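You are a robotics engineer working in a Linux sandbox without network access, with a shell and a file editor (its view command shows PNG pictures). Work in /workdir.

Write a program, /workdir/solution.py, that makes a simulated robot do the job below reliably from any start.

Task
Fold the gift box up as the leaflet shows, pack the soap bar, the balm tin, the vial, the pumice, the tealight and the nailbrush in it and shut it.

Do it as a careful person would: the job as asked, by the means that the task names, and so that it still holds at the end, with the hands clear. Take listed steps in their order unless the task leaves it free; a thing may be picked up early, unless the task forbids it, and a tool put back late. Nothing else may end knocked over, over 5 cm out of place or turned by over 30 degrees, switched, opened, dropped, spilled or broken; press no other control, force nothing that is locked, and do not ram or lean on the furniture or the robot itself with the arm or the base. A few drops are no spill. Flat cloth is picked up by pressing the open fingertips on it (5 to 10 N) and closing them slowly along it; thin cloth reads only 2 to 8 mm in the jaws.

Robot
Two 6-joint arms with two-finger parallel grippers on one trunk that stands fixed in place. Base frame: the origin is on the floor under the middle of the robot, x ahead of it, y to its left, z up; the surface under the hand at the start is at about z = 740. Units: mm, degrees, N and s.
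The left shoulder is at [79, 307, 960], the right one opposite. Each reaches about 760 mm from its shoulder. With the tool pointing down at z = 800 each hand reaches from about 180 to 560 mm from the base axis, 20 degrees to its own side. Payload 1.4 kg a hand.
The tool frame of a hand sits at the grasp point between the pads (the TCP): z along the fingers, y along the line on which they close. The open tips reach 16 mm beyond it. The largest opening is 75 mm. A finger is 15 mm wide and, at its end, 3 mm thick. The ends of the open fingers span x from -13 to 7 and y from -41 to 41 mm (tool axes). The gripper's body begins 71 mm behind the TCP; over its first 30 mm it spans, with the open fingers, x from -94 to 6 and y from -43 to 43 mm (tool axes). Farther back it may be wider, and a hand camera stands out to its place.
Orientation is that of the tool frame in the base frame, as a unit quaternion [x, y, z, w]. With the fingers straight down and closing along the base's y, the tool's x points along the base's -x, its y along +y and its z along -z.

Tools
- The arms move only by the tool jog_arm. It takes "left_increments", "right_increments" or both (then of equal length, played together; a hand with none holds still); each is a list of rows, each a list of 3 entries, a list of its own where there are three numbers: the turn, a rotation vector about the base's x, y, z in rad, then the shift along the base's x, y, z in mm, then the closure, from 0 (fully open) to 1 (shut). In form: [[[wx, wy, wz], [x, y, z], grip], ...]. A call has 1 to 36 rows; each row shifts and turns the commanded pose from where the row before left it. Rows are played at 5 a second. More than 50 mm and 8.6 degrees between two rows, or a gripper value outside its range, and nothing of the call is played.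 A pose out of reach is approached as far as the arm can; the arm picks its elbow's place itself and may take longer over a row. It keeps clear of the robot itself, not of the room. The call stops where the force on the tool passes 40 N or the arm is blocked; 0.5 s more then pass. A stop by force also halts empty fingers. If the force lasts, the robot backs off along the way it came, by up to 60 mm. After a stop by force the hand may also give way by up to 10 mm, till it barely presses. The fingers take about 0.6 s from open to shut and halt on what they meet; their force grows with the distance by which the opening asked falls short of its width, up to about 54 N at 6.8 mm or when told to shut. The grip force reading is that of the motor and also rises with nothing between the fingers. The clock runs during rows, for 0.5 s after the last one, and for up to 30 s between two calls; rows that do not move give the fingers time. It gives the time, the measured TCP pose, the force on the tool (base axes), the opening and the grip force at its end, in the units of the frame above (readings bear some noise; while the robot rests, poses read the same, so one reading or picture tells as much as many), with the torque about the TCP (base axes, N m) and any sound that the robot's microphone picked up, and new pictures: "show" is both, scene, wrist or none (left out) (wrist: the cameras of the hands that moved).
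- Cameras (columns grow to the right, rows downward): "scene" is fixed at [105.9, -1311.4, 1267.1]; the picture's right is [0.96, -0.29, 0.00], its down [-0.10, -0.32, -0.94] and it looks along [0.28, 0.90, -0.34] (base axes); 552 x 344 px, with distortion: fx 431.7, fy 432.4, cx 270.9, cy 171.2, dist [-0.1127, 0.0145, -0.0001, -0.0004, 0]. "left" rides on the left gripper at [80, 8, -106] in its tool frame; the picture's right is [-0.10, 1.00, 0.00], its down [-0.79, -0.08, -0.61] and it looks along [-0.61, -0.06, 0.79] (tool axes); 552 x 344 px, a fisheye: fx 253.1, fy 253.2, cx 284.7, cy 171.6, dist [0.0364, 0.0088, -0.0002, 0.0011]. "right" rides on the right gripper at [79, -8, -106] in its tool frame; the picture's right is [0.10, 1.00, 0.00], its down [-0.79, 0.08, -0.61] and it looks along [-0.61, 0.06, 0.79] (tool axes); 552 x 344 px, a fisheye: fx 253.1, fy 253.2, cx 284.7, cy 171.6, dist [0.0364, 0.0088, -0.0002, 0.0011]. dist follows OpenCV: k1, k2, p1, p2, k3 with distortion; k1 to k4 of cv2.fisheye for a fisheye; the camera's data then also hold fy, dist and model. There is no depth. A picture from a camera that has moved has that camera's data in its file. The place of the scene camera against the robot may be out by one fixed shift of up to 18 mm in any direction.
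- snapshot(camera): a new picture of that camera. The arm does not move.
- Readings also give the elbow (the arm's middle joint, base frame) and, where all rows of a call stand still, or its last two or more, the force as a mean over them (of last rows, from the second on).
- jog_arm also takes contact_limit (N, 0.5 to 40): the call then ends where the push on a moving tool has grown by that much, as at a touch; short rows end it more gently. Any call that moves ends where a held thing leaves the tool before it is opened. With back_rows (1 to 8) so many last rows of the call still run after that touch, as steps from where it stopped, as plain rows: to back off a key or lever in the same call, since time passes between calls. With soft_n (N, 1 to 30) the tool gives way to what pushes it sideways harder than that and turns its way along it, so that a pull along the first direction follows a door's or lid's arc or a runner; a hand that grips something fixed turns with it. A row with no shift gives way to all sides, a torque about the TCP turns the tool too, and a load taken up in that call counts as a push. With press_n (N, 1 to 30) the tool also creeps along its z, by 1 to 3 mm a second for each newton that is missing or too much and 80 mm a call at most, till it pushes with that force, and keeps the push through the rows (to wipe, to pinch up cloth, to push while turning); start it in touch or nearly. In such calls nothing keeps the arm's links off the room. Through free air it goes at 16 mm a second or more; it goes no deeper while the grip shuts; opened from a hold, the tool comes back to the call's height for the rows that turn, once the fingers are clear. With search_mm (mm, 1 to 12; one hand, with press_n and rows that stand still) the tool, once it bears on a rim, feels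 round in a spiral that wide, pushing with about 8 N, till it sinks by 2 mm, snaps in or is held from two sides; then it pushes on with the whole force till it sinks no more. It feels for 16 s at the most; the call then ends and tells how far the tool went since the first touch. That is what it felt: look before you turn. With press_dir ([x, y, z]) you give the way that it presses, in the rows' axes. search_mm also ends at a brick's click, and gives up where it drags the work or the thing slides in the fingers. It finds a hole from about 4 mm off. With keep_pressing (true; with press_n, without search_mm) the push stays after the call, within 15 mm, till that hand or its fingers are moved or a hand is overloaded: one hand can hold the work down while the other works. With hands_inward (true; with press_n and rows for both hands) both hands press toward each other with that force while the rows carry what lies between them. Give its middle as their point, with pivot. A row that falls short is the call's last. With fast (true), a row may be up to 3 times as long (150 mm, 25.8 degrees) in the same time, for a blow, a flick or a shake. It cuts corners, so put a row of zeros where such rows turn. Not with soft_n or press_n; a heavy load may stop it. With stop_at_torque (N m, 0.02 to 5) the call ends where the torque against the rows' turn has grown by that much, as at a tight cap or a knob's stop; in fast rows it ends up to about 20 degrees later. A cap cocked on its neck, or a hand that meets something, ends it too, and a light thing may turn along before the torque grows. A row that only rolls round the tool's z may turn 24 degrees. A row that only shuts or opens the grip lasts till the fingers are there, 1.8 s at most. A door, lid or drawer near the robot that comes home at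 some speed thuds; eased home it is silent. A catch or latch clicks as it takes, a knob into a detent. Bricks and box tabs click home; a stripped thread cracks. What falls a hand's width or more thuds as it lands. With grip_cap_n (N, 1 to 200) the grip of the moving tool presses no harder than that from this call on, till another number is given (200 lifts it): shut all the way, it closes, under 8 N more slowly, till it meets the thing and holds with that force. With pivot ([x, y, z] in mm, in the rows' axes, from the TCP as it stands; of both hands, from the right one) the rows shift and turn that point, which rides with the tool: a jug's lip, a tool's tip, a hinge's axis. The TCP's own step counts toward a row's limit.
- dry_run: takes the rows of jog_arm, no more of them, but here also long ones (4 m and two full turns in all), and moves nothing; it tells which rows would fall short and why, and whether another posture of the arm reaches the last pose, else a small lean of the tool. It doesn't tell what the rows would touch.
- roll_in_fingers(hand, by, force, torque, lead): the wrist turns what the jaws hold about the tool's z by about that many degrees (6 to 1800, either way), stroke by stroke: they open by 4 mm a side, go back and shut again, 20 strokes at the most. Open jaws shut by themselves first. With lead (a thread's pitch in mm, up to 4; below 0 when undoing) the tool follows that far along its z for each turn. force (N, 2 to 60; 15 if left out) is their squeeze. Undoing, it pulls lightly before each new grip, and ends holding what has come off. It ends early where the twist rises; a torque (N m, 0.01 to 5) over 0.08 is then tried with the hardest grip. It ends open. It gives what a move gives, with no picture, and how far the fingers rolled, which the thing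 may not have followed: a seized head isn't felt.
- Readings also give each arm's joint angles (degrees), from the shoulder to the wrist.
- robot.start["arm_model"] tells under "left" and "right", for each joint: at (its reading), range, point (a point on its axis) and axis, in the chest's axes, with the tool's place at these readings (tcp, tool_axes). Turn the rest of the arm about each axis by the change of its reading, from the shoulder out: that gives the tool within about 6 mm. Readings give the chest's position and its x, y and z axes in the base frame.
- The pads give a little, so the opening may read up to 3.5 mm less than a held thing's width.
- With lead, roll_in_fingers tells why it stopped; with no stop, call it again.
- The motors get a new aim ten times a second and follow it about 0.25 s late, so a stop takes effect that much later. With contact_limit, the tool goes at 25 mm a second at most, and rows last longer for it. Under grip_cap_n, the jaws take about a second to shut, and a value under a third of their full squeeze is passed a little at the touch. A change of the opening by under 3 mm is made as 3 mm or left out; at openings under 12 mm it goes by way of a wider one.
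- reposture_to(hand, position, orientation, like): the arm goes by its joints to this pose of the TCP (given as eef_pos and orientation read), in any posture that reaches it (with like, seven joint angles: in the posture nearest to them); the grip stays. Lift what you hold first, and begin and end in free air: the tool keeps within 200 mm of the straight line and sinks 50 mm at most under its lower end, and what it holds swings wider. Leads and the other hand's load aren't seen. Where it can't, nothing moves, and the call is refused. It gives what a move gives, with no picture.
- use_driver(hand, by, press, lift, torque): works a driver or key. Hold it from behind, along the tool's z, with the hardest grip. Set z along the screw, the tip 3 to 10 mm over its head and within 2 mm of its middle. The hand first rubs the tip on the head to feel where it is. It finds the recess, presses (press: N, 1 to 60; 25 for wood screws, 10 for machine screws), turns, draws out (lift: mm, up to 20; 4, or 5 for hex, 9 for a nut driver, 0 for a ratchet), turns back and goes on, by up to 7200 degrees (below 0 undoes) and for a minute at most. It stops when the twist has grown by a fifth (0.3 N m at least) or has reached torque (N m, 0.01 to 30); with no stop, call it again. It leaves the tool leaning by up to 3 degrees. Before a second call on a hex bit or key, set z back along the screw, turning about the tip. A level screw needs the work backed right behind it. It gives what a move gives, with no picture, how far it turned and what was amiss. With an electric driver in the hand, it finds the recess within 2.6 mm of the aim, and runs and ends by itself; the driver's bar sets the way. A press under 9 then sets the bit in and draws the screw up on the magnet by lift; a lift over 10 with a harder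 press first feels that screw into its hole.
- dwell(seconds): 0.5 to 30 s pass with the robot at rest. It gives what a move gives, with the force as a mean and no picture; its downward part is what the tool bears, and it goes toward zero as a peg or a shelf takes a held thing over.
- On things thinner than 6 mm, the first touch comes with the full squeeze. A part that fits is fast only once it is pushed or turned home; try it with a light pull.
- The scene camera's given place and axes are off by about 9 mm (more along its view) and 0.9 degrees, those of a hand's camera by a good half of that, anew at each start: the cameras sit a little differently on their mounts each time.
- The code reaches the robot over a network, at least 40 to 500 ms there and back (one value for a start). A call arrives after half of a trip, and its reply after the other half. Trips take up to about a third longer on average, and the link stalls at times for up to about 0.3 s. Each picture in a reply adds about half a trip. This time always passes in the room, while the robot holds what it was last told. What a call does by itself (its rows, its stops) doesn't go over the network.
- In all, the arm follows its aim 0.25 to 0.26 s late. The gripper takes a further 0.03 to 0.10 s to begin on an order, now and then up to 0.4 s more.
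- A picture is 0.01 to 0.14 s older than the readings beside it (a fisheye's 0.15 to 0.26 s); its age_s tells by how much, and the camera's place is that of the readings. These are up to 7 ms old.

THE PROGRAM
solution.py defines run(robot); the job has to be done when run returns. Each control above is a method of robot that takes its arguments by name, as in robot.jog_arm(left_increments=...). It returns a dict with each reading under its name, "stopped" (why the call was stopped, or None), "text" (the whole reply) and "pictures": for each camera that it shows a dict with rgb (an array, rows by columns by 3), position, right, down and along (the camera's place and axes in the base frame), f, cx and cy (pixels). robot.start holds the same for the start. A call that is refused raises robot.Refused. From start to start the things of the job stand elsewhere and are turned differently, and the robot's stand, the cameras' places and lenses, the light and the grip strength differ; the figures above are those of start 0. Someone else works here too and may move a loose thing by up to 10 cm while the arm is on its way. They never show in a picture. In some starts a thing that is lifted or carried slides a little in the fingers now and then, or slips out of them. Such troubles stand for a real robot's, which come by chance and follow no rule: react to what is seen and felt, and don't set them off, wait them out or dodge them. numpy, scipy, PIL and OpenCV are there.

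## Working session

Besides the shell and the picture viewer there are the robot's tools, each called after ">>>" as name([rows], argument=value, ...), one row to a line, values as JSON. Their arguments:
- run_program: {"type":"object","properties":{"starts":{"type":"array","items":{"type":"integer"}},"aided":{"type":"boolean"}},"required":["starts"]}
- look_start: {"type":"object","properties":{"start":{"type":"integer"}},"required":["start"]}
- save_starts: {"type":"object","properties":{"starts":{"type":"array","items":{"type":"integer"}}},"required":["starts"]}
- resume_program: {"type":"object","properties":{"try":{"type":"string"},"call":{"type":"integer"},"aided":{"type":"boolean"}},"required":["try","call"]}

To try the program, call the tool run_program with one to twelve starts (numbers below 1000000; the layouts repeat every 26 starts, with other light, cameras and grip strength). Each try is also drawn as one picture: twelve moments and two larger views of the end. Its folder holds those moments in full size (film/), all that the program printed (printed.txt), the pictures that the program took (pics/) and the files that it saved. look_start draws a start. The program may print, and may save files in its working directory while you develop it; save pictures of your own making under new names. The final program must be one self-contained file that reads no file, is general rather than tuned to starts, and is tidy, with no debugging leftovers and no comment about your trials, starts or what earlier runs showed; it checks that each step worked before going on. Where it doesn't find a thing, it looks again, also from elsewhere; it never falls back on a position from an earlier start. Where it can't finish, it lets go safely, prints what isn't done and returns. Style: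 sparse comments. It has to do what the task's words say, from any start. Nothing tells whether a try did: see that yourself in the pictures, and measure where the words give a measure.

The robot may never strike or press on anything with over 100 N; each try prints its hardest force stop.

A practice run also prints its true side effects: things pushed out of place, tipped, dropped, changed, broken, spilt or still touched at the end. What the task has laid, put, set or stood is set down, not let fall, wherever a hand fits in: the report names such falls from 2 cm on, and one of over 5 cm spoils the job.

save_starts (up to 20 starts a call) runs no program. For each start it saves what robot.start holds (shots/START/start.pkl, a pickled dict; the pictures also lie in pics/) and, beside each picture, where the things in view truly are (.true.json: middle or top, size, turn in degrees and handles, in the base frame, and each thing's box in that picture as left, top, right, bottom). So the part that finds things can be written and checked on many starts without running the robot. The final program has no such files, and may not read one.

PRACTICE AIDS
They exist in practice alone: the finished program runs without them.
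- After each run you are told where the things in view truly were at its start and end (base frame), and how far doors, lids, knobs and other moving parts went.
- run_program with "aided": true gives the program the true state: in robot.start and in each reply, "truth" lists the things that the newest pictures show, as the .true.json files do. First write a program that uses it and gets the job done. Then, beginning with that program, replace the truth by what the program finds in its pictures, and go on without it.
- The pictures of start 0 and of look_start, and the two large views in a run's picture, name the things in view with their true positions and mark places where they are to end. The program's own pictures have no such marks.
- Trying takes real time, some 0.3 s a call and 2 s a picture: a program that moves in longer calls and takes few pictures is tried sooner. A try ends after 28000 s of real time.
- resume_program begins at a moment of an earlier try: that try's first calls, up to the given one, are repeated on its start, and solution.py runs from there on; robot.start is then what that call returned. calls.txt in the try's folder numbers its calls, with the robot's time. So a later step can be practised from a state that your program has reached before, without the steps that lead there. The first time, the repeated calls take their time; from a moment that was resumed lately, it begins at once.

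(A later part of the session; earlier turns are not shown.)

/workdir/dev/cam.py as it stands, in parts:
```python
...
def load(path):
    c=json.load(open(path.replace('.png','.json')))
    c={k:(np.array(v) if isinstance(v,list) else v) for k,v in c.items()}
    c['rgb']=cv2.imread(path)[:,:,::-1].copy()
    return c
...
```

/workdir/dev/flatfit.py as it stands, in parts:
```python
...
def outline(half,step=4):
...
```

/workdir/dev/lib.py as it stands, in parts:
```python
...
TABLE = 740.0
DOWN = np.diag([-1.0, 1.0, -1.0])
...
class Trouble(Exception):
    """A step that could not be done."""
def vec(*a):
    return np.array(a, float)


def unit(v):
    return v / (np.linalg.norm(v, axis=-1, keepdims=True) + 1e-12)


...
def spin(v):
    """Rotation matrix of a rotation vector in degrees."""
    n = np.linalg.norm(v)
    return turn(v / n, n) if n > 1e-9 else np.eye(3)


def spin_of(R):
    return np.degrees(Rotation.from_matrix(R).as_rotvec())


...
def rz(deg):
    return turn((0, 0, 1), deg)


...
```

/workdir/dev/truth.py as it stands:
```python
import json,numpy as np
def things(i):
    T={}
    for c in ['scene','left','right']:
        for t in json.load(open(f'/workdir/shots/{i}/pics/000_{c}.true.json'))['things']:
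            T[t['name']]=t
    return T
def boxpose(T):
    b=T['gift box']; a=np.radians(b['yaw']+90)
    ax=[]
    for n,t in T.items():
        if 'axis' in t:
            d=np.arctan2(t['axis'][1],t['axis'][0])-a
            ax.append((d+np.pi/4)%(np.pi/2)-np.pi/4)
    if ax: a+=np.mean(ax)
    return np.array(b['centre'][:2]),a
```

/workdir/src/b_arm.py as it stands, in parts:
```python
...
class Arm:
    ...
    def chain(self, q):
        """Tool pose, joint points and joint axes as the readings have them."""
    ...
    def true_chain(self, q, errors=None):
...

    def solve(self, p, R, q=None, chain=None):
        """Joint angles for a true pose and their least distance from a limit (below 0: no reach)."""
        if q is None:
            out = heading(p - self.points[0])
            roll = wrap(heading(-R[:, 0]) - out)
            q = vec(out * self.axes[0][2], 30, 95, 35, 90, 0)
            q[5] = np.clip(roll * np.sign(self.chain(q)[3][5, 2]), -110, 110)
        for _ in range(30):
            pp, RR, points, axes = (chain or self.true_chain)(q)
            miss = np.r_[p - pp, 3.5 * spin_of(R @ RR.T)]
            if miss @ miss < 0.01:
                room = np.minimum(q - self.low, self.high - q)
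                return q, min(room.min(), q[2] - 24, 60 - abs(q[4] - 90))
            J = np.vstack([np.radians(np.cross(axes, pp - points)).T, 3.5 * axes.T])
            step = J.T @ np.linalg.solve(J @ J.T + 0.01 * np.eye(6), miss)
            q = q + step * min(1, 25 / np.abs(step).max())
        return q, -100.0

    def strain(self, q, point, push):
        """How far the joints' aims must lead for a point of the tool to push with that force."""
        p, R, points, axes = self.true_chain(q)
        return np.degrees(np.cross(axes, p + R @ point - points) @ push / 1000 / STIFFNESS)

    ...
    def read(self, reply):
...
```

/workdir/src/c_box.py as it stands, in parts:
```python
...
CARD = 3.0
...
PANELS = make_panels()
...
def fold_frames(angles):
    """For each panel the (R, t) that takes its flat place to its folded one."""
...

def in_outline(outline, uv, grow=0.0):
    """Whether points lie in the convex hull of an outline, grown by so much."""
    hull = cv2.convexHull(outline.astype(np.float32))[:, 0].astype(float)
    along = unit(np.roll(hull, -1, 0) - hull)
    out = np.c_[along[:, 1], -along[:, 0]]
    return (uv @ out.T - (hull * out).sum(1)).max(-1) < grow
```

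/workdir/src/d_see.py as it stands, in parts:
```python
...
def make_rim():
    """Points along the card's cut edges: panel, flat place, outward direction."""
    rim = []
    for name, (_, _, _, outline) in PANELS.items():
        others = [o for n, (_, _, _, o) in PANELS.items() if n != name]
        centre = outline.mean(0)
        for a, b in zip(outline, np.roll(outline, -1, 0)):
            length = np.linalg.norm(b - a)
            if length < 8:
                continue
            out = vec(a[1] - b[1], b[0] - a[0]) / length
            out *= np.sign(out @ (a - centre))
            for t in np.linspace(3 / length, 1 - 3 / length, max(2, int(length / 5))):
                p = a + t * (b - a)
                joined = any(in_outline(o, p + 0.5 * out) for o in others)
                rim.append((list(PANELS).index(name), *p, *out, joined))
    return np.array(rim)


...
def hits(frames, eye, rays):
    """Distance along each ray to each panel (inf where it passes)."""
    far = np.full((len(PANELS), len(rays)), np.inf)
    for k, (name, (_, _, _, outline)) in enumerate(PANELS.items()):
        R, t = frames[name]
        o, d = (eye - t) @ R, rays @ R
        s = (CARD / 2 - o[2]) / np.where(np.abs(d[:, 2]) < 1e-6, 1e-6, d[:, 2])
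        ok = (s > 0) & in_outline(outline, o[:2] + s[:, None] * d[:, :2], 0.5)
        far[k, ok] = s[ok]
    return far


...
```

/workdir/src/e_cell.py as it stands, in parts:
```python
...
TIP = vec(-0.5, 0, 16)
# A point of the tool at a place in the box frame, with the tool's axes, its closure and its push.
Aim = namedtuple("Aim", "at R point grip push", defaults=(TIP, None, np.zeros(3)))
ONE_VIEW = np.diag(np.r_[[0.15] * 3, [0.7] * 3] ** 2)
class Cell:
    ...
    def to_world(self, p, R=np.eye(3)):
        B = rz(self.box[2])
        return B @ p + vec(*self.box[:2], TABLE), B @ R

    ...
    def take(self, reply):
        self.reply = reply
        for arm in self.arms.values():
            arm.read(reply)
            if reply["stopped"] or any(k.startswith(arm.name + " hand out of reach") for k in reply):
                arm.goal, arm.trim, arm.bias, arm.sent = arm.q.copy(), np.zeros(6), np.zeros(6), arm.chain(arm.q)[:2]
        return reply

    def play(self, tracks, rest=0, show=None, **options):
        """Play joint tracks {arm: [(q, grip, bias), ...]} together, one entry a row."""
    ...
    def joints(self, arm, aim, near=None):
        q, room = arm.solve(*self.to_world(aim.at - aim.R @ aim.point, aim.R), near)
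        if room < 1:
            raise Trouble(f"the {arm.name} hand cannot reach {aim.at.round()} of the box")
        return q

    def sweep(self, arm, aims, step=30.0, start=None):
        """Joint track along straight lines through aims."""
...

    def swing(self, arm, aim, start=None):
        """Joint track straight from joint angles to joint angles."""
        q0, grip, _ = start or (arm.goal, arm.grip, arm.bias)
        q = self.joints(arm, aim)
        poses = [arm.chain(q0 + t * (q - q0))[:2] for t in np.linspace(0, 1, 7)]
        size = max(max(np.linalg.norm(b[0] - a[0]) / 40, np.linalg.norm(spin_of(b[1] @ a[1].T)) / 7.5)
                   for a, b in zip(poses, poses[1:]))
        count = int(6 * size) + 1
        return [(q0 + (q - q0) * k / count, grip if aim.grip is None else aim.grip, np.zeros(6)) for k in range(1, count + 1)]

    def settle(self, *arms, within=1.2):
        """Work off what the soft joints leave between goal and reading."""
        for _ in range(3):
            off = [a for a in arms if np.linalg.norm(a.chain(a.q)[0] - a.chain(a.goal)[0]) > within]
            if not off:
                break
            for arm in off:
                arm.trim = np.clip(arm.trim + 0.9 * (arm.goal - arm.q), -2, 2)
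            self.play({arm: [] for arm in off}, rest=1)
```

```bash
cd /workdir; cat dev/build.py dev/devtools.py dev/e2.py dev/e3.py
```

```text
import sys,glob
parts=sorted(glob.glob('/workdir/src/[a-y]_*.py'))
s=''.join(open(p).read() for p in parts)
open('/workdir/dev/lib.py','w').write(s)
if len(sys.argv)>1: s+='\n\n'+open('/workdir/dev/devtools.py').read()+'\n\n'+open(sys.argv[1]).read()
else: s+=open('/workdir/src/z_run.py').read()
open('/workdir/solution.py','w').write(s)
import pickle, os, time
np.set_printoptions(precision=1, suppress=True, linewidth=170)

def truth_of(reply):
    return {t['name'].replace('gift box ', ''): t for t in reply.get('truth', [])}

TN = {'front wall':'front','wall top':'top','inner wall':'inner','back wall':'back','lid':'lid','lid flap':'flap','left side':'sideL','right side':'sideR',
      'left front ear':'fearL','right front ear':'fearR','left back ear':'bearL','right back ear':'bearR','left lid wing':'wingL','right lid wing':'wingR'}

def true_angles(reply):
    return {TN[n]: t['now'] for n, t in truth_of(reply).items() if n in TN}

def true_box(reply):
    b = truth_of(reply).get('gift box')
    return vec(*b['centre'][:2], b['yaw'] + 90) if b else None

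def tell(cell, tag, *arms, pt=TIP):
    r = cell.reply; b = truth_of(r).get('gift box')
    s = f"{tag} t{r.get('time',0):.0f}"
    for a in arms:
        p, R = cell.to_box(*a.pose()); g, Rg = cell.to_box(*a.true_chain(a.goal)[:2])
        k = pt if a is arms[-1] else TIP
        s += f" {a.name[0]} tip{p+R@k} lag{p+R@k-g-Rg@k} P{rz(-cell.box[2])@a.pushing(k)}"
    if b: s += f" box{true_box(r)}" + (f" z{b['centre'][2]} tilt{b['tilt']}" if b['tilt'] else '')
    s += ' ' + ' '.join(f'{n}={v:.1f}' for n, v in true_angles(r).items() if abs(v) > 0.25)
    if r.get('stopped'): s += ' STOP ' + str(r['stopped'])
    for k in r:
        if 'reach' in k or 'sound' in k or 'hear' in k or 'microph' in k: s += f' [{k}: {r[k]}]'
    print(s, flush=True)

def overlay(pic, eye, axes, angles, found=None, S=2):
    im = cv2.resize(pic.rgb[:, :, ::-1].astype(np.uint8), None, fx=S, fy=S, interpolation=cv2.INTER_CUBIC)
    fr = fold_frames(angles); P = rim_points(fr, RIM)[0]
    d = np.linalg.norm(P - eye, axis=1); vis = hits(fr, eye, unit(P - eye)).min(0) > d - 4
    X = (P - eye) @ axes
    for u, v in pic.pixels(X)[vis & (X[:, 2] > 5)]: cv2.circle(im, (int((u + .5) * S), int((v + .5) * S)), 1, (0, 140, 0), -1)
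    for u, v in ([] if found is None else found): cv2.circle(im, (int((u + .5) * S), int((v + .5) * S)), 1, (0, 0, 255), -1)
    return im

class Spy:
    def __init__(s, robot): s.robot = robot; s.start = robot.start; s.Refused = robot.Refused; s.n = 0; s.log = []
    def __getattr__(s, k):
        f = getattr(s.robot, k)
        def g(**kw):
            r = f(**kw); s.n += 1
            s.log.append((k, kw, {a: b for a, b in r.items() if a not in ('text', 'pictures')}))
            return r
        return g

def dump(cell, name):
    d = {k: v for k, v in cell.__dict__.items() if k not in ('robot',)}
    n = getattr(cell.robot, 'n', 0) + getattr(cell, 'base_calls', 0)
    d['base_calls'] = n
    def plain(o): return {k: v for k, v in o.__dict__.items()}
    d['arms'] = {h: plain(a) for h, a in cell.arms.items()}; d.pop('left'); d.pop('right')
    d['reply'] = {k: v for k, v in cell.reply.items() if k != 'pictures'}
    keep = {}
    for k, v in d.items():
        try: pickle.dumps(v); keep[k] = v
        except Exception as e: pass
    pickle.dump(keep, open(name + '.state', 'wb')); print('CHECKPOINT', name, 'call', n)

def restore(robot, path, cls=None):
    d = pickle.load(open(path, 'rb')); cell = (cls or Cell).__new__(cls or Cell); arms = {}
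    for h, a in d['arms'].items(): arms[h] = Arm.__new__(Arm); arms[h].__dict__.update(a)
    cell.__dict__.update(d); cell.arms = arms; cell.left, cell.right = arms['left'], arms['right']; cell.robot = robot
    if robot is not None: cell.reply = robot.start
    return cell

def setup(robot):
    cell = Cell(Spy(robot))
    cell.box, cell.left.errors, cell.right.errors, cell.cover = pickle.load(open('/workdir/dev/cal1.pkl', 'rb'))
    return cell

def A(at, R, point=TIP, grip=None, push=(0, 0, 0)):
    return Aim(vec(*at), R, point, grip, vec(*push))
def run(robot):
    c = setup(robot); L, R = c.left, c.right
    RL = tool(-20, -25, 25); RR = tool(0, -15, -10); pt = vec(6, -37.5, 16)
    U = 205; V = -101.7; W = 41.4
    c.play({L: c.swing(L, A((175, 10, 60), RL, grip=1)), R: c.swing(R, A((U, V - W - 10, 60), RR, pt, 0))}, rest=1)
    c.play({L: c.sweep(L, [A((175, 10, 12), RL)], 15), R: c.sweep(R, [A((U, V - W - 10, 10), RR, pt)], 15)}, rest=1)
    c.play({L: c.sweep(L, [A((175, 10, 5), RL, push=(0, 0, -3)), A((175, 10, 5), RL, push=(0, -5, -24))], 5)}, rest=1); tell(c, 'down', L)
    N = 16
    c.play({R: c.sweep(R, [A((U, V - W - 10, 0), RR, pt, push=(0, 0, -1)), A((U, V - W, 0), RR, pt, push=(0, 0, -1)), A((U, V - W, 0), RR, pt, push=(0, N, -1))], 4)}, rest=1)
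    aims = []
    for a in (5, 10, 15, 20, 25, 30, 35):
        f = 6 * min(1, a / 15)
        aims.append(A((U, V - W * cos(a), W * sin(a)), RR, pt, push=(0, N * cos(a) + f * sin(a), f * cos(a) - N * sin(a))))
    c.play({R: c.sweep(R, aims, 3)}, rest=1); tell(c, f' up {a}', R, pt=pt)
    c.take(c.robot.dwell(seconds=4)); tell(c, f' held', R, pt=pt)
    c.play({R: c.sweep(R, [A((U, V - W - 8, 18), RR, pt)], 6)}, rest=1); tell(c, f'off', R, pt=pt)
    c.play({R: c.sweep(R, [A((U, V - W - 8, 1), RR, pt)], 5)}, rest=1)
    def arc(a):
        f = 4.5; n = max(0, 1 - a / 70) * 8
        return A((U, V - W * cos(a), W * sin(a) - 14), RR, pt, push=(0, f * sin(a) + n * cos(a), f * cos(a) - n * sin(a)))
    c.play({R: c.sweep(R, [arc(a) for a in (25, 35, 50, 70, 85)], 6)}, rest=1)
    c.take(c.robot.dwell(seconds=4)); tell(c, f' held', R, pt=pt)
    c.play({R: c.sweep(R, [A((U, V - 40, 25), RR, pt), A((U, V - 40, 80), RR, pt), A((U, V - 45, 80), RR, grip=1), A((U, V - 45, 15), RR)], 20)}, rest=1); tell(c, 'closed', R)
    def arc(a, f=3):
        r = 28
        return A((U, V - r * cos(a), 1.5 + r * sin(a)), RR, vec(6, 3 if a < 150 else 0, 16), push=(0, f * sin(a), f * cos(a)))
    for top, hold, f in ((130, 6, 3), (150, 6, 4), (165, 6, 5), (175, 6, 8)):
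        c.play({R: c.sweep(R, [arc(a) for a in range(60, top, 10)] + [arc(top, f)], 10)}, rest=1, show='both' if top > 170 else None); tell(c, f'to {top}', R)
        if hold: c.take(c.robot.dwell(seconds=hold)); tell(c, f' held {hold}', R)
        c.play({R: c.sweep(R, [arc(a, 0) for a in range(top - 10, 39, -15)] + [A((U, V - 42, 20), RR)], 15)}, rest=1); tell(c, ' rel', R)
    c.take(c.robot.dwell(seconds=30)); tell(c, 'dwell', L)
def run(robot):
    c = setup(robot); L, R = c.left, c.right
    shots = []
    RR = tool(90, 0, -35)
    c.play({R: c.swing(R, A((-20, -40, 110), RR, grip=0))}, rest=1)
    for yaw, g in ((-90, 0), (0, 0), (0, 1), (45, 0.5)):
        for Rr, at in ((tool(-90, 0, -75), (0, -110, 150)),):
            try:
                c.play({L: c.swing(L, A((0, 170, 40), tool(yaw), grip=g))}, rest=3)
            except Trouble as e: print(e); continue
            for Rr, at in ((tool(0, -70, -50), (-60, -20, 170)), (tool(70, 0, -75), (0, -40, 200))):
                try: c.play({R: c.swing(R, A(at, Rr, grip=0))}, rest=3)
                except Trouble as e: print(e); continue
                r = c.play({R: []}, rest=1, show='both'); tell(c, 'shot', L, R)
                shots.append((r['pictures']['right'], r['pictures']['scene'], L.pose(), L.width, R.camera(), L.q.copy()))
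    pickle.dump(shots, open('shots.pkl', 'wb'))
    c.play({R: c.swing(R, A((0, -250, 150), tool(0), grip=0))}, rest=1)
    for at, RL in (((175, 10, 5), tool(-20, -25, 25)), ((0, 30, 3), tool(-20, 0, 10))):
        c.play({L: c.swing(L, A(vec(*at) + (0, 0, 40), RL, grip=1))}, rest=1)
        c.play({L: c.sweep(L, [A(at, RL, push=(0, 0, -3))], 10)}, rest=1)
        for f in range(12, 38, 2):
            t = c.sweep(L, [A(at, RL, push=(0, 0, -f))], 10); q, _, b = t[-1]
            dp = np.linalg.norm(L.chain(q + b)[0] - L.chain(q)[0])
            c.play({L: t}, rest=3); print(f, dp.round(), np.abs(b).max().round(1), L.force, c.reply['stopped'])
            if c.reply['stopped']: break
        c.play({L: c.sweep(L, [A(at, RL), A(vec(*at) + (0, 0, 40), RL)], 10)}, rest=1)
```

```bash
cd /workdir; ls tmp runs pics 2>/dev/null | head -120; cat dev/lay.py; cat dev/e1.py; cat dev/mont.py
```

```text
pics:

runs:
003_start0
004_start16
005_start0
006_start1
007_start1
008_start1
009_start1
010_start1
011_start1
012_start1
013_start1
014_start1
015_start1
016_start1

tmp:
fits1.pkl
m.png
m2.png
s0_left.png
s0_right.png
s0_scene.png
scenes0.png
scenes1.png
scenes2.png
import sys; sys.path.insert(0,'/workdir/dev')
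import numpy as np, cv2, pickle
from truth import *
from cam import *
SETS=(('soap bar','balm tin','vial'),('pumice','tealight','nailbrush'))
def layout(i):
    T=things(i); ctr,a=boxpose(T); L=dict(box=np.r_[ctr,np.degrees(a)],items={},boards=[])
    for S,bn in zip(SETS,('soap board','brush board')):
        P=np.array([T[n]['centre'][:2] for n in S if n in T])
        for n in S:
            if n in T: L['items'][n]=np.r_[T[n]['centre'][:2],T[n]['yaw']]
        if bn in T: L['boards'].append(np.r_[T[bn]['centre'][:2],T[bn]['yaw']+90])
        elif len(P)==3:
            d=P[:,None]-P[None]; n=np.linalg.norm(d,axis=2); k=np.unravel_index(n.argmax(),n.shape)
            L['boards'].append(np.r_[P.mean(0),np.degrees(np.arctan2(d[k][1],d[k][0]))])
        else: print(i,'missing',S,len(P))
    return L
if __name__=='__main__':
    import lib
    ims=[]; all={}
    for i in range(26):
        L=all[i]=layout(i); ctr,a=L['box'][:2],np.radians(L['box'][2]); s=3.0
        c=load(f'/workdir/shots/{i}/pics/000_scene.png')
        im=boxview(c,ctr,a,-300,520,-400,400,740,s)[:,:,::-1].copy()
        px=lambda P:np.c_[(P[:,0]+300)/s,(400-P[:,1])/s].round().astype(np.int32)
        B=np.array([[np.cos(a),-np.sin(a)],[np.sin(a),np.cos(a)]])
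        for n,(_,_,_,o) in lib.PANELS.items(): cv2.polylines(im,[px(o)],True,(0,0,200),1)
        for x,y,k in L['boards']:
            k=np.radians(k); R=np.array([[np.cos(k),-np.sin(k)],[np.sin(k),np.cos(k)]])
            cv2.polylines(im,[px((np.array([[-130,-60],[130,-60],[130,60],[-130,60]])@R.T+[x,y]-ctr)@B)],True,(0,120,0),1)
        cv2.polylines(im,[px((np.array([[155,420],[155,-420]])-ctr)@B)],False,(0,255,255),1)
        cv2.putText(im,str(i),(3,16),0,0.6,(0,0,0),4);cv2.putText(im,str(i),(3,16),0,0.6,(0,255,255),1)
        ims.append(im)
    pickle.dump(all,open('/workdir/dev/layouts.pkl','wb'))
    ims+= [ims[0]*0]*4
    cv2.imwrite('/workdir/tmp/m.png',np.vstack([np.hstack(ims[k:k+6]) for k in range(0,30,6)]))
def setup(robot):
    cell = Cell(Spy(robot))
    cell.box, cell.left.errors, cell.right.errors, cell.cover = pickle.load(open('/workdir/dev/cal1.pkl', 'rb'))
    return cell
def P(cell, p, R, pt=TIP):
    return cell.to_world(vec(*p) - R @ pt, R)
def run(robot):
    c = setup(robot); L, R = c.left, c.right
    RL = tool(-20, 0, 15); RR = tool(0, 0, -20)
    c.play({L: c.swing(L, L.solve(*P(c, (0, 25, 60), RL))[0], 1), R: c.swing(R, R.solve(*P(c, (0, -168, 60), RR))[0], 1)}, rest=1); tell(c, 'above', L, R)
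    c.play({L: c.sweep(L, [P(c, (0, 25, 12), RL)], 15), R: c.sweep(R, [P(c, (0, -168, 10), RR)], 15)}, rest=1, show='both'); tell(c, 'low', L, R)
    c.settle(L, R); tell(c, 'settled', L, R)
    c.play({L: c.sweep(L, [P(c, (0, 25, -12), RL)], 5), R: c.sweep(R, [P(c, (0, -168, -2), RR)], 3)}, rest=1); tell(c, 'down', L, R)
    for v in (-162, -158, -155, -152):
        c.play({R: c.sweep(R, [P(c, (0, v, -1), RR)], 2)}, rest=1); tell(c, f'in {v}', R)
    r = 45.6
    for a in (4, 8, 14, 22, 32, 45, 60):
        c.play({R: c.sweep(R, [P(c, (0, -106.4 - r * cos(a), -1 + r * sin(a)), RR)], 3)}, rest=1, show='wrist' if a in (14, 45) else None); tell(c, f'arc {a}', R)
    for a, r in ((70, 42), (80, 40), (90, 38)):
        c.play({R: c.sweep(R, [P(c, (0, -106.4 - r * cos(a), -1 + r * sin(a)), RR)], 3)}, rest=1); tell(c, f'arc {a}', R)
    for v, w in ((-160, 30), (-90, 35), (-150, 35), (-80, 30), (-150, 35), (-73, 22), (-150, 35)):
        c.play({R: c.sweep(R, [P(c, (0, v, w), RR)], 6)}, rest=1, show='both' if v == -73 else None); tell(c, f'to {v} {w}', R)
    c.take(c.robot.dwell(seconds=10)); tell(c, 'dwell', L)
    c.play({R: c.sweep(R, [P(c, (-30, -150, 100), RR)], 20)}, rest=2, show='both')
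    pickle.dump(c.robot.log, open('log.pkl', 'wb'))
import sys,cv2,numpy as np
def mont(files,out,cols=2,scale=1.0):
    ims=[cv2.imread(f) for f in files]
    h,w=ims[0].shape[:2]
    o=[]
    for f,im in zip(files,ims):
        im=cv2.resize(im,(int(w*scale),int(h*scale)),interpolation=cv2.INTER_CUBIC if scale>1 else cv2.INTER_AREA)
        cv2.putText(im,f.split('/')[-1][:-4],(3,14),0,0.45,(0,0,0),3);cv2.putText(im,f.split('/')[-1][:-4],(3,14),0,0.45,(0,255,255),1)
        o.append(im)
    while len(o)%cols: o.append(np.zeros_like(o[0]))
    cv2.imwrite(out,np.vstack([np.hstack(o[i:i+cols]) for i in range(0,len(o),cols)]))
if __name__=='__main__':
    mont(sys.argv[4:],sys.argv[1],int(sys.argv[2]),float(sys.argv[3]))
```

View /workdir/start0/pics/000_scene.png

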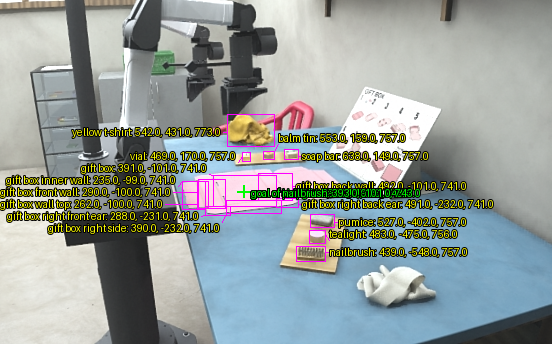

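```bash
cd /workdir; python - <<'E'
import pickle,numpy as np
np.set_printoptions(precision=1,suppress=True,linewidth=170)
s=pickle.load(open('shots/1/start.pkl','rb'))
print({k:v for k,v in s['arm_model']['right'].items()})
print([k for k in s])
L=pickle.load(open('dev/layouts.pkl','rb'))
for i in range(26): print(i,L[i]['box'],[b for b in L[i]['boards']])
E
cat dev/truth.py; python - <<'E'
import json
t=json.load(open('/workdir/shots/1/pics/000_scene.true.json'))
t=t if isinstance(t,list) else t.get('things',t)
for x in t: print({k:v for k,v in x.items() if k not in('box',)}) if 'gift box ' not in x['name'] else None
E
```

```text
{'at': [-46.98, 23.29, 0.0, 82.53, 73.59, 91.14, -46.67], 'range': [[-148.0, 173.0], [-88.0, 118.0], [0.0, 0.0], [2.0, 175.0], [-88.0, 88.0], [2.0, 178.0], [-118.0, 118.0]], 'point': [[60.0, -300.0, -40.9], [73.7, -314.6, 0.0], [73.7, -314.6, 0.0], [144.9, -390.9, 242.5], [316.9, -575.2, 233.4], [344.3, -604.6, 159.9], [317.1, -576.5, 124.2]], 'axis': [[0.0, 0.0, 1.0], [0.7311, 0.6823, 0.0], [0.0, 0.0, 0.0], [0.7311, 0.6823, 0.0], [0.7311, 0.6823, 0.0], [-0.6823, 0.731, -0.0103], [-0.0075, -0.0211, -0.9997]], 'slides': [False, False, False, False, False, False, False], 'tcp': [272.1, -579.0, -6.5], 'tool_axes': [[-1.0, 0.0056, 0.0074], [0.0054, 0.9998, -0.0212], [-0.0075, -0.0211, -0.9997]]}
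['stopped', 'text', 'time', 'left_eef_pos', 'left_orientation', 'left_contact_force', 'left_wrist_torque', 'left_grip_width', 'left_finger_force', 'left_joint angles', 'left_elbow', 'right_eef_pos', 'right_orientation', 'right_contact_force', 'right_wrist_torque', 'right_grip_width', 'right_finger_force', 'right_joint angles', 'right_elbow', 'chest position', 'chest axes', 'pictures', 'arm_model']
0 [ 391.  -101.    -0.6] [array([553.3, 159.3,  -7.1]), array([ 483. , -475. ,   58.9])]
1 [362.  -56.   -6.9] [array([440., 167., -10.]), array([ 418., -379.,  157.])]
2 [376.  -50.  -11.5] [array([430., 266.,  50.]), array([ 441.7, -372.7,  174.3])]
3 [342.   39.   21.7] [array([491., 331.,  -3.]), array([ 486., -255.,   -8.])]
4 [337.   56.   16.8] [array([448.3, 341.7,   7.4]), array([ 492., -281.,   45.])]
5 [379.  -36.  -31.9] [array([473. , 259.3,  35.7]), array([ 443.3, -377.3,  -23.1])]
6 [379.    0.   -9.7] [array([555., 327., 204.]), array([ 523., -254.,  -14.])]
7 [330.   44.  -22.4] [array([ 471. ,  317. , -146.5]), array([ 466. , -307. ,  158.6])]
8 [ 401.  -133.    16.3] [array([402., 228., 102.]), array([ 498.7, -425. ,   75.3])]
9 [ 317.  -169.    -8.6] [array([437., 144., -21.]), array([ 439.3, -466. ,   15.8])]
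10 [361.  -64.   -2.3] [array([449.7, 171. , 178. ]), array([ 422.7, -433. , -164.2])]
11 [430. -66. -15.] [array([454., 184., 181.]), array([ 522. , -413. ,   42.1])]
12 [364. -45.  11.] [array([398.7, 266. ,  40.5]), array([ 500. , -360.3, -167.4])]
13 [460.   27.   28.6] [array([593., 335., 186.]), array([ 583., -301.,   36.])]
14 [428.  -20.    5.1] [array([522., 316., 247.]), array([ 454., -280.,  205.])]
15 [404.  -22.    2.9] [array([498.3, 275.3,  91.4]), array([ 405., -381.,  -42.])]
16 [340. -57.  -4.] [array([443., 269., -44.]), array([ 479., -319.,  192.])]
17 [390.  77.   4.] [array([485. , 352. ,  30.5]), array([ 431. , -264. , -138.8])]
18 [ 337.  -144.     2.3] [array([396., 207., 166.]), array([ 489.3, -397.7, -150. ])]
19 [340.   47.    2.9] [array([ 421. ,  320. , -169.8]), array([ 465.3, -331.7,  -85.6])]
20 [ 378.  -129.     0.6] [array([455., 196., 193.]), array([ 502. , -427. ,  135.5])]
21 [390.  -24.   14.5] [array([555. , 311.3,  21.7]), array([ 543. , -297.3,   11.9])]
22 [389.  -46.   16.3] [array([551. , 264.7, 150.7]), array([ 453.3, -371.3,  -37.9])]
23 [365.   58.  -14.5] [array([418.3, 364. , -53.4]), array([ 472., -275.,   87.])]
24 [ 333.  -167.   -13.3] [array([498., 171., 200.]), array([ 459., -476.,  -46.])]
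25 [362.  -16.   17.4] [array([531. , 288.3, 155.2]), array([ 505. , -295. ,   -2.7])]
import json,numpy as np
def things(i):
    T={}
    for c in ['scene','left','right']:
        for t in json.load(open(f'/workdir/shots/{i}/pics/000_{c}.true.json'))['things']:
            T[t['name']]=t
    return T
def boxpose(T):
    b=T['gift box']; a=np.radians(b['yaw']+90)
    ax=[]
    for n,t in T.items():
        if 'axis' in t:
            d=np.arctan2(t['axis'][1],t['axis'][0])-a
            ax.append((d+np.pi/4)%(np.pi/2)-np.pi/4)
    if ax: a+=np.mean(ax)
    return np.array(b['centre'][:2]),a
{'name': 'gift box', 'centre': [362.0, -56.0, 741.0], 'size': [213.0, 153.0, 3.0], 'yaw': -97.0, 'tilt': 0, 'foot_top_z': [740.0, 743.0]}
{'name': 'soap bar', 'centre': [357.0, 182.0, 757.0], 'size': [55.0, 36.0, 19.0], 'yaw': -96.0, 'tilt': 0, 'foot_top_z': [748.0, 767.0]}
{'name': 'balm tin', 'centre': [440.0, 167.0, 757.0], 'size': [41.0, 41.0, 18.0], 'yaw': -110.0, 'tilt': 0, 'foot_top_z': [748.0, 766.0]}
{'name': 'vial', 'centre': [524.0, 151.0, 757.0], 'size': [61.0, 30.0, 18.0], 'yaw': -103.0, 'tilt': 0, 'foot_top_z': [748.0, 766.0]}
{'name': 'pumice', 'centre': [339.0, -346.0, 757.0], 'size': [56.0, 36.0, 19.0], 'yaw': 59.0, 'tilt': 0, 'foot_top_z': [748.0, 767.0]}
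{'name': 'tealight', 'centre': [418.0, -379.0, 756.0], 'size': [38.0, 38.0, 16.0], 'yaw': 67.0, 'tilt': 0, 'foot_top_z': [748.0, 764.0]}
{'name': 'nailbrush', 'centre': [496.0, -413.0, 757.0], 'size': [62.0, 28.0, 19.0], 'yaw': 73.0, 'tilt': 0, 'foot_top_z': [748.0, 767.0]}
{'name': 'yellow t-shirt', 'centre': [492.0, 481.0, 773.0], 'corners': [[498.0, 368.0, 749.0], [599.0, 448.0, 742.0], [516.0, 581.0, 748.0], [404.0, 495.0, 787.0]], 'top_z': 854.0, 'own_corners': [[507.0, 525.0, 741.0], [512.0, 470.0, 741.0], [511.0, 382.0, 741.0], [441.0, 526.0, 741.0]], 'lies_open': 0.19, 'neck': [490.0, 451.0, 797.0]}
{'name': 'muslin', 'centre': [504.0, -653.0, 754.0], 'corners': [[574.0, -698.0, 751.0], [579.0, -621.0, 741.0], [449.0, -607.0, 741.0], [434.0, -672.0, 753.0]], 'top_z': 789.0, 'own_corners': [[494.0, -583.0, 741.0], [440.0, -628.0, 741.0], [534.0, -691.0, 767.0], [579.0, -621.0, 741.0]], 'lies_open': 0.22}
{'name': 'brush board', 'centre': [418.0, -379.0, 744.0], 'size': [120.0, 260.0, 8.0], 'yaw': 67.0, 'tilt': 0, 'foot_top_z': [740.0, 748.0]}
{'name': 'soap board', 'centre': [440.0, 167.0, 744.0], 'size': [120.0, 260.0, 8.0], 'yaw': -100.0, 'tilt': 0, 'foot_top_z': [740.0, 748.0]}
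```

```bash
cd /workdir; cat > src/f_moves.py <<'E'


# ---------------------------------------------------------------- keeping clear


def make_hand():
    """Balls that cover a hand: place in the tool frame, radius, and the finger that carries each (or 0)."""
    balls = []
    for s in (1, -1):
        for h, t in ((2, 3.2), (14, 5.5), (28, 8.3), (42, 13.5), (56, 19), (68, 24)):
            balls += [(7 - t / 2, s * t / 2, 16 - h, t / 2, s), (-h / 2, s * t / 3, 16 - h, 1 + t / 3, s),
                      (-5 - h, 2 * s, 16 - h, 3, s)]
    balls += [(x, y, -86, 19, 0) for x in (-79, -44, -9) for y in (-28, 0, 28)]
    return np.array(balls + [(-44, 0, -125, 36, 0), (-44, 0, -166, 46, 0), (80, 0, -108, 26, 0), (35, 0, -120, 22, 0)], float)


HAND = make_hand()
FINGERS = int(np.count_nonzero(HAND[:, 4]))
LINK_RADII = vec(42, 38, 38, 38, 38, 42)
# Something to stay above: middle, heading, half sizes and top.
Block = namedtuple("Block", "at turn half top")
TRUNK = Block(vec(-145, 0), 0, vec(300, 420), 865)


def tool(yaw, lean_u=0.0, lean_v=0.0):
    """Tool axes: the fingers' slanted edge faces yaw, and the hand leans toward +u and +v by so many degrees."""
    return spin(vec(-lean_v, lean_u, 0)) @ rz(yaw) @ DOWN


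def closure(width):
    return 1 - width / 75


def low_corner(R, y=0.0):
    """The lowest point of a fingertip's end."""
    return vec(-0.5 - 7 * np.clip(R[2, 0] / 0.1, -1, 1), y, 16)


def by_cost(*ranges):
    """All combinations of (values, best, cost per unit), the cheapest first."""
    grid = np.array(np.meshgrid(*[r[0] for r in ranges], indexing="ij"), float).reshape(len(ranges), -1).T
    cost = sum(((grid[:, k] - best) * weight) ** 2 for k, (_, best, weight) in enumerate(ranges))
    return grid[np.argsort(cost, kind="stable")]


def gap_between(a, b):
    return (np.linalg.norm(a[:, None, :3] - b[None, :, :3], axis=2) - a[:, None, 3] - b[None, :, 3]).min()


class Mover(Cell):
    """Chooses poses that are in reach and clear, and travels between them."""

    def __init__(self, robot):
        super().__init__(robot)
        self.blocks = {"trunk": TRUNK}
        self.holder = None

    def balls(self, arm, q=None, grip=None):
        p, R, points, _ = arm.true_chain(arm.goal if q is None else q)
        local = HAND[:, :3] + np.outer(HAND[:, 4], (0, 37.5 * (1 - (arm.grip if grip is None else grip)), 0))
        links = points[3] + np.linspace(0, 1, len(LINK_RADII))[:, None] * (points[2] - points[3])
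        return np.r_[np.c_[p + local @ R.T, HAND[:, 3]], np.c_[links, LINK_RADII]]

    def gap_to_box(self, balls, angles, skip=()):
        P, gap = (balls[:, :3] - vec(*self.box[:2], TABLE)) @ rz(self.box[2]), np.inf
        for name, (R, t) in fold_frames(angles).items():
            if name not in skip:
                X = (P - t) @ R
                gap = min(gap, (np.hypot(np.maximum(outside(name, X[:, :2]), 0), X[:, 2] - CARD / 2) - balls[:, 3]).min())
        return gap - CARD / 2

    def gap_to_room(self, balls):
        gap = (balls[:, 2] - balls[:, 3]).min() - TABLE
        for block in self.blocks.values():
            X = np.abs((balls[:, :2] - block.at) @ rz(block.turn)[:2, :2]) - block.half
            X = np.c_[X, balls[:, 2] - block.top]
            gap = min(gap, (np.linalg.norm(np.maximum(X, 0), axis=1) + np.minimum(X.max(1), 0) - balls[:, 3]).min())
        return gap

    def rate(self, arm, aims, avoid=None, shapes=None, least=-np.inf):
        """The least room along aims (mm, or like amounts), and the balls that the arm sweeps."""
        q, grip, room, swept = None, arm.grip, np.inf, []
        for k, aim in enumerate(aims):
            q, free = arm.solve(*self.to_world(aim.at - aim.R @ aim.point, aim.R), q)
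            room = min(room, 2.5 * free)
            if room < least:
                break
            grip = grip if aim.grip is None else aim.grip
            balls = self.balls(arm, q, grip)
            lead = arm.strain(q, aim.point, rz(self.box[2]) @ aim.push)
            swept += [balls[9:]] + ([self.balls(arm, q + lead, grip)[FINGERS:]] if aim.push.any() else [])
            room = min(room, 2.5 * arm.room(q + lead), self.gap_to_room(balls[FINGERS:]),
                       self.gap_to_room(balls[:FINGERS][HAND[:FINGERS, 2] < -20]),
                       *[self.gap_to_box(balls[FINGERS:], shape) for shape in ([aim.shape or self.angles] + (shapes or []))])
            if avoid is not None:
                room = min(room, *[gap_between(b, avoid) - 10 for b in swept[-2:]])
            if room < least:
                break
        return room, np.concatenate(swept or [np.zeros((0, 4))])

    def choose(self, arm, options, make, enough=14, **limits):
        """The first option whose aims have room enough, else the roomiest: its aims and swept balls."""
        best = 1, None, None
        for option in options:
            room, swept = self.rate(arm, make(*option), least=best[0], **limits)
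            if room > best[0]:
                best = room, option, swept
            if room >= enough:
                break
        if best[1] is None:
            raise Trouble(f"the {arm.name} hand has no room for its next move")
        self.chosen = arm.name, best[1], best[0]
        return best[1:]

    def way(self, arm, goal, grip):
        """Joint angles to pass through on a clear way to the goal, or None."""
        others, known = self.balls(self.other(arm)), {}

        def gap(q):
            balls = self.balls(arm, q, grip)
            return min(self.gap_to_room(balls), self.gap_to_box(balls, self.angles), gap_between(balls, others) - 10)

        need = np.clip(min(gap(arm.goal), gap(goal)) - 4, -4, 12)

        def clear(a, b):
            key = a.tobytes() + b.tobytes()
            if key not in known:
                count = int(np.abs((b - a) / (1.5, 1.5, 2, 3, 4, 6)).max()) + 1
                known[key] = all(gap(a + (b - a) * k / count) > need for k in sorted(range(1, count + 1), key=lambda k: k * 7 % count))
            return known[key]

        def asides(q):
            shifts = [vec(arm.side * out, -up, -fold, 0, 0, 0) for out in (0, 20, 45) for up, fold in ((0, 0), (8, 0), (18, 0), (30, -10), (45, -10))]
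            return [np.clip(q + d, arm.low + 2, arm.high - 2) for d in shifts]

        def length(path):
            return sum(np.abs((b - a) / (1, 1, 1, 2, 2, 4)).max() for a, b in zip(path, path[1:]))

        paths = sorted(([arm.goal, a, b, goal] for a in asides(arm.goal) for b in asides(goal)), key=length)
        return next((p[1:] for p in paths if clear(p[0], p[1]) and clear(p[2], p[3]) and clear(p[1], p[2])), None)

    def park_pose(self, arm):
        return vec(arm.side * 12, 0, 90, 75, 90, 0)

    def travel(self, arm, goal, grip=None, **options):
        """Go through free air to joint angles or an aim, sending the other arm aside if need be."""
        if isinstance(goal, Aim):
            goal, grip = self.joints(arm, goal), goal.grip
        grip, other = arm.grip if grip is None else grip, self.other(arm)
        path = self.way(arm, goal, min(grip, arm.grip))
        if path is None and np.abs(other.goal - self.park_pose(other)).max() > 1 and not np.allclose(goal, self.park_pose(arm)):
            self.park(other)
            path = self.way(arm, goal, min(grip, arm.grip))
        if path is None:
            raise Trouble(f"the {arm.name} hand finds no clear way")
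        track, q0 = [], arm.goal
        for q in path:
            poses = [arm.chain(q0 + t * (q - q0))[:2] for t in np.linspace(0, 1, 7)]
            size = max(max(np.linalg.norm(b[0] - a[0]) / 40, np.linalg.norm(spin_of(b[1] @ a[1].T)) / 7.5)
                       for a, b in zip(poses, poses[1:]))
            count = int(np.ceil(6 * size - 1e-6))
            track += [(q0 + (q - q0) * k / count, grip, np.zeros(6)) for k in range(1, count + 1)]
            q0 = q
        return self.run({arm: track or [(goal, grip, np.zeros(6))]}, **{"rest": 1, **options})

    def park(self, arm):
        if arm is self.holder:
            self.unhold()
        self.travel(arm, self.park_pose(arm))

    def run(self, tracks, **options):
        """Play tracks that must not be stopped."""
        reply = self.play(tracks, **options)
        if reply["stopped"]:
            raise Trouble("a move was stopped: " + str(reply["stopped"]))
        return reply

    def move(self, arm, aims, step=12.0, **options):
        return self.run({arm: self.sweep(arm, aims, step)}, **options)

    def wait(self, seconds):
        return self.take(self.robot.dwell(seconds=seconds))

    def hold(self, arm, places, force, avoid, shapes=None):
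        """Press the box's floor down with shut fingers, clear of the balls to avoid."""
        def aims(u, v, yaw, lean_u, lean_v):
            R = tool(arm.side * yaw, lean_u, arm.side * lean_v)
            at, tip = vec(u, v, CARD), low_corner(R)
            return [Aim(at + (0, 0, 58), R, tip, 1.0), Aim(at + (0, 0, 9), R, tip), Aim(at, R, tip, push=vec(0, 0, -3)),
                    Aim(at, R, tip, push=vec(0, 0, -force))]

        def safe(*option):
            down = aims(*option)
            tips = self.place_balls(down[-1], 1.0)[:FINGERS]
            free = min(self.gap_to_box(tips, shape, ("floor",)) for shape in [self.angles] + (shapes or []))
            return [down[0], down[-1]] if free > 6 else [Aim(vec(0, 0, 2000), DOWN)]

        if self.holder is arm and self.rate(arm, safe(*self.held), avoid, shapes)[0] > 8 and any(np.allclose(self.held[:2], p) for p in places):
            self.pressing = aims(*self.held)[-1]
            self.move(arm, [self.pressing], 5)
            return
        self.unhold()
        leans = by_cost((range(-80, 81, 20), -20, 0.4), (range(-45, 16, 15), -10, 1), (range(0, 41, 10), 20, 1), (range(len(places)), 0, 15))
        self.held, _ = self.choose(arm, [(*places[int(k)], *o) for *o, k in leans[:220]], safe, avoid=avoid, shapes=shapes)
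        down = aims(*self.held)
        self.travel(arm, down[0])
        self.holder, self.pressing = arm, down[-1]
        self.run({arm: self.sweep(arm, down[1:2], 16) + self.sweep(arm, down[2:], 5, self.sweep(arm, down[1:2], 16)[-1])}, rest=1)

    def place_balls(self, aim, grip):
        p, R = self.to_world(aim.at - aim.R @ aim.point, aim.R)
        return np.c_[p + (HAND[:, :3] + np.outer(HAND[:, 4], (0, 37.5 * (1 - grip), 0))) @ R.T, HAND[:, 3]]

    def unhold(self):
        arm, self.holder = self.holder, None
        if arm:
            off = self.pressing._replace(push=np.zeros(3))
            self.move(arm, [off._replace(push=vec(0, 0, -2)), off._replace(at=off.at + (0, 0, 8)), off._replace(at=off.at + (0, 0, 58))], 16)
E
python - <<'E'
import re
p='/workdir/src/c_box.py'; s=open(p).read()
s=s[:s.index('def in_outline')]+'''def hull_lines(outline):
    hull = cv2.convexHull(outline.astype(np.float32))[:, 0].astype(float)
    along = unit(np.roll(hull, -1, 0) - hull)
    out = np.c_[along[:, 1], -along[:, 0]]
    return out, (hull * out).sum(1)


HULLS = {name: hull_lines(panel[3]) for name, panel in PANELS.items()}


def outside(name, uv):
    """How far flat points lie outside a panel's hull."""
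    out, reach = HULLS[name]
    return (uv @ out.T - reach).max(-1)
'''
open(p,'w').write(s)
p='/workdir/src/d_see.py'; s=open(p).read()
s=s.replace("""        others = [o for n, (_, _, _, o) in PANELS.items() if n != name]
""","").replace("joined = any(in_outline(o, p + 0.5 * out) for o in others)","joined = any(outside(n, p + 0.5 * out) < 0 for n in PANELS if n != name)")
s=s.replace("for k, (name, (_, _, _, outline)) in enumerate(PANELS.items()):\n        R, t = frames[name]","for k, name in enumerate(PANELS):\n        R, t = frames[name]").replace("in_outline(outline, o[:2] + s[:, None] * d[:, :2], 0.5)","(outside(name, o[:2] + s[:, None] * d[:, :2]) < 0.5)")
open(p,'w').write(s)
p='/workdir/src/b_arm.py'; s=open(p).read()
s=s.replace("""                room = np.minimum(q - self.low, self.high - q)
                return q, min(room.min(), q[2] - 24, 60 - abs(q[4] - 90))
""","""                return q, self.room(q)
""").replace("    def solve(self","""    def room(self, q):
        return min((q - self.low).min(), (self.high - q).min(), q[2] - 24, 65 - abs(q[4] - 90))

    def solve(self""")
open(p,'w').write(s)
p='/workdir/src/e_cell.py'; s=open(p).read()
s=s.replace('''# A point of the tool at a place in the box frame, with the tool's axes, its closure and its push.
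Aim = namedtuple("Aim", "at R point grip push", defaults=(TIP, None, np.zeros(3)))''','''# A point of the tool at a place in the box frame, with the tool's axes, its closure, its push and the creases' angles then.
Aim = namedtuple("Aim", "at R point grip push shape", defaults=(TIP, None, np.zeros(3), None))''')
a=s.index("    def swing("); b=s.index("    def settle(")
s=s[:a]+s[b:]
open(p,'w').write(s)
E
grep -n "in_outline" src/*.py dev/devtools.py
```

```text
(no output)
```

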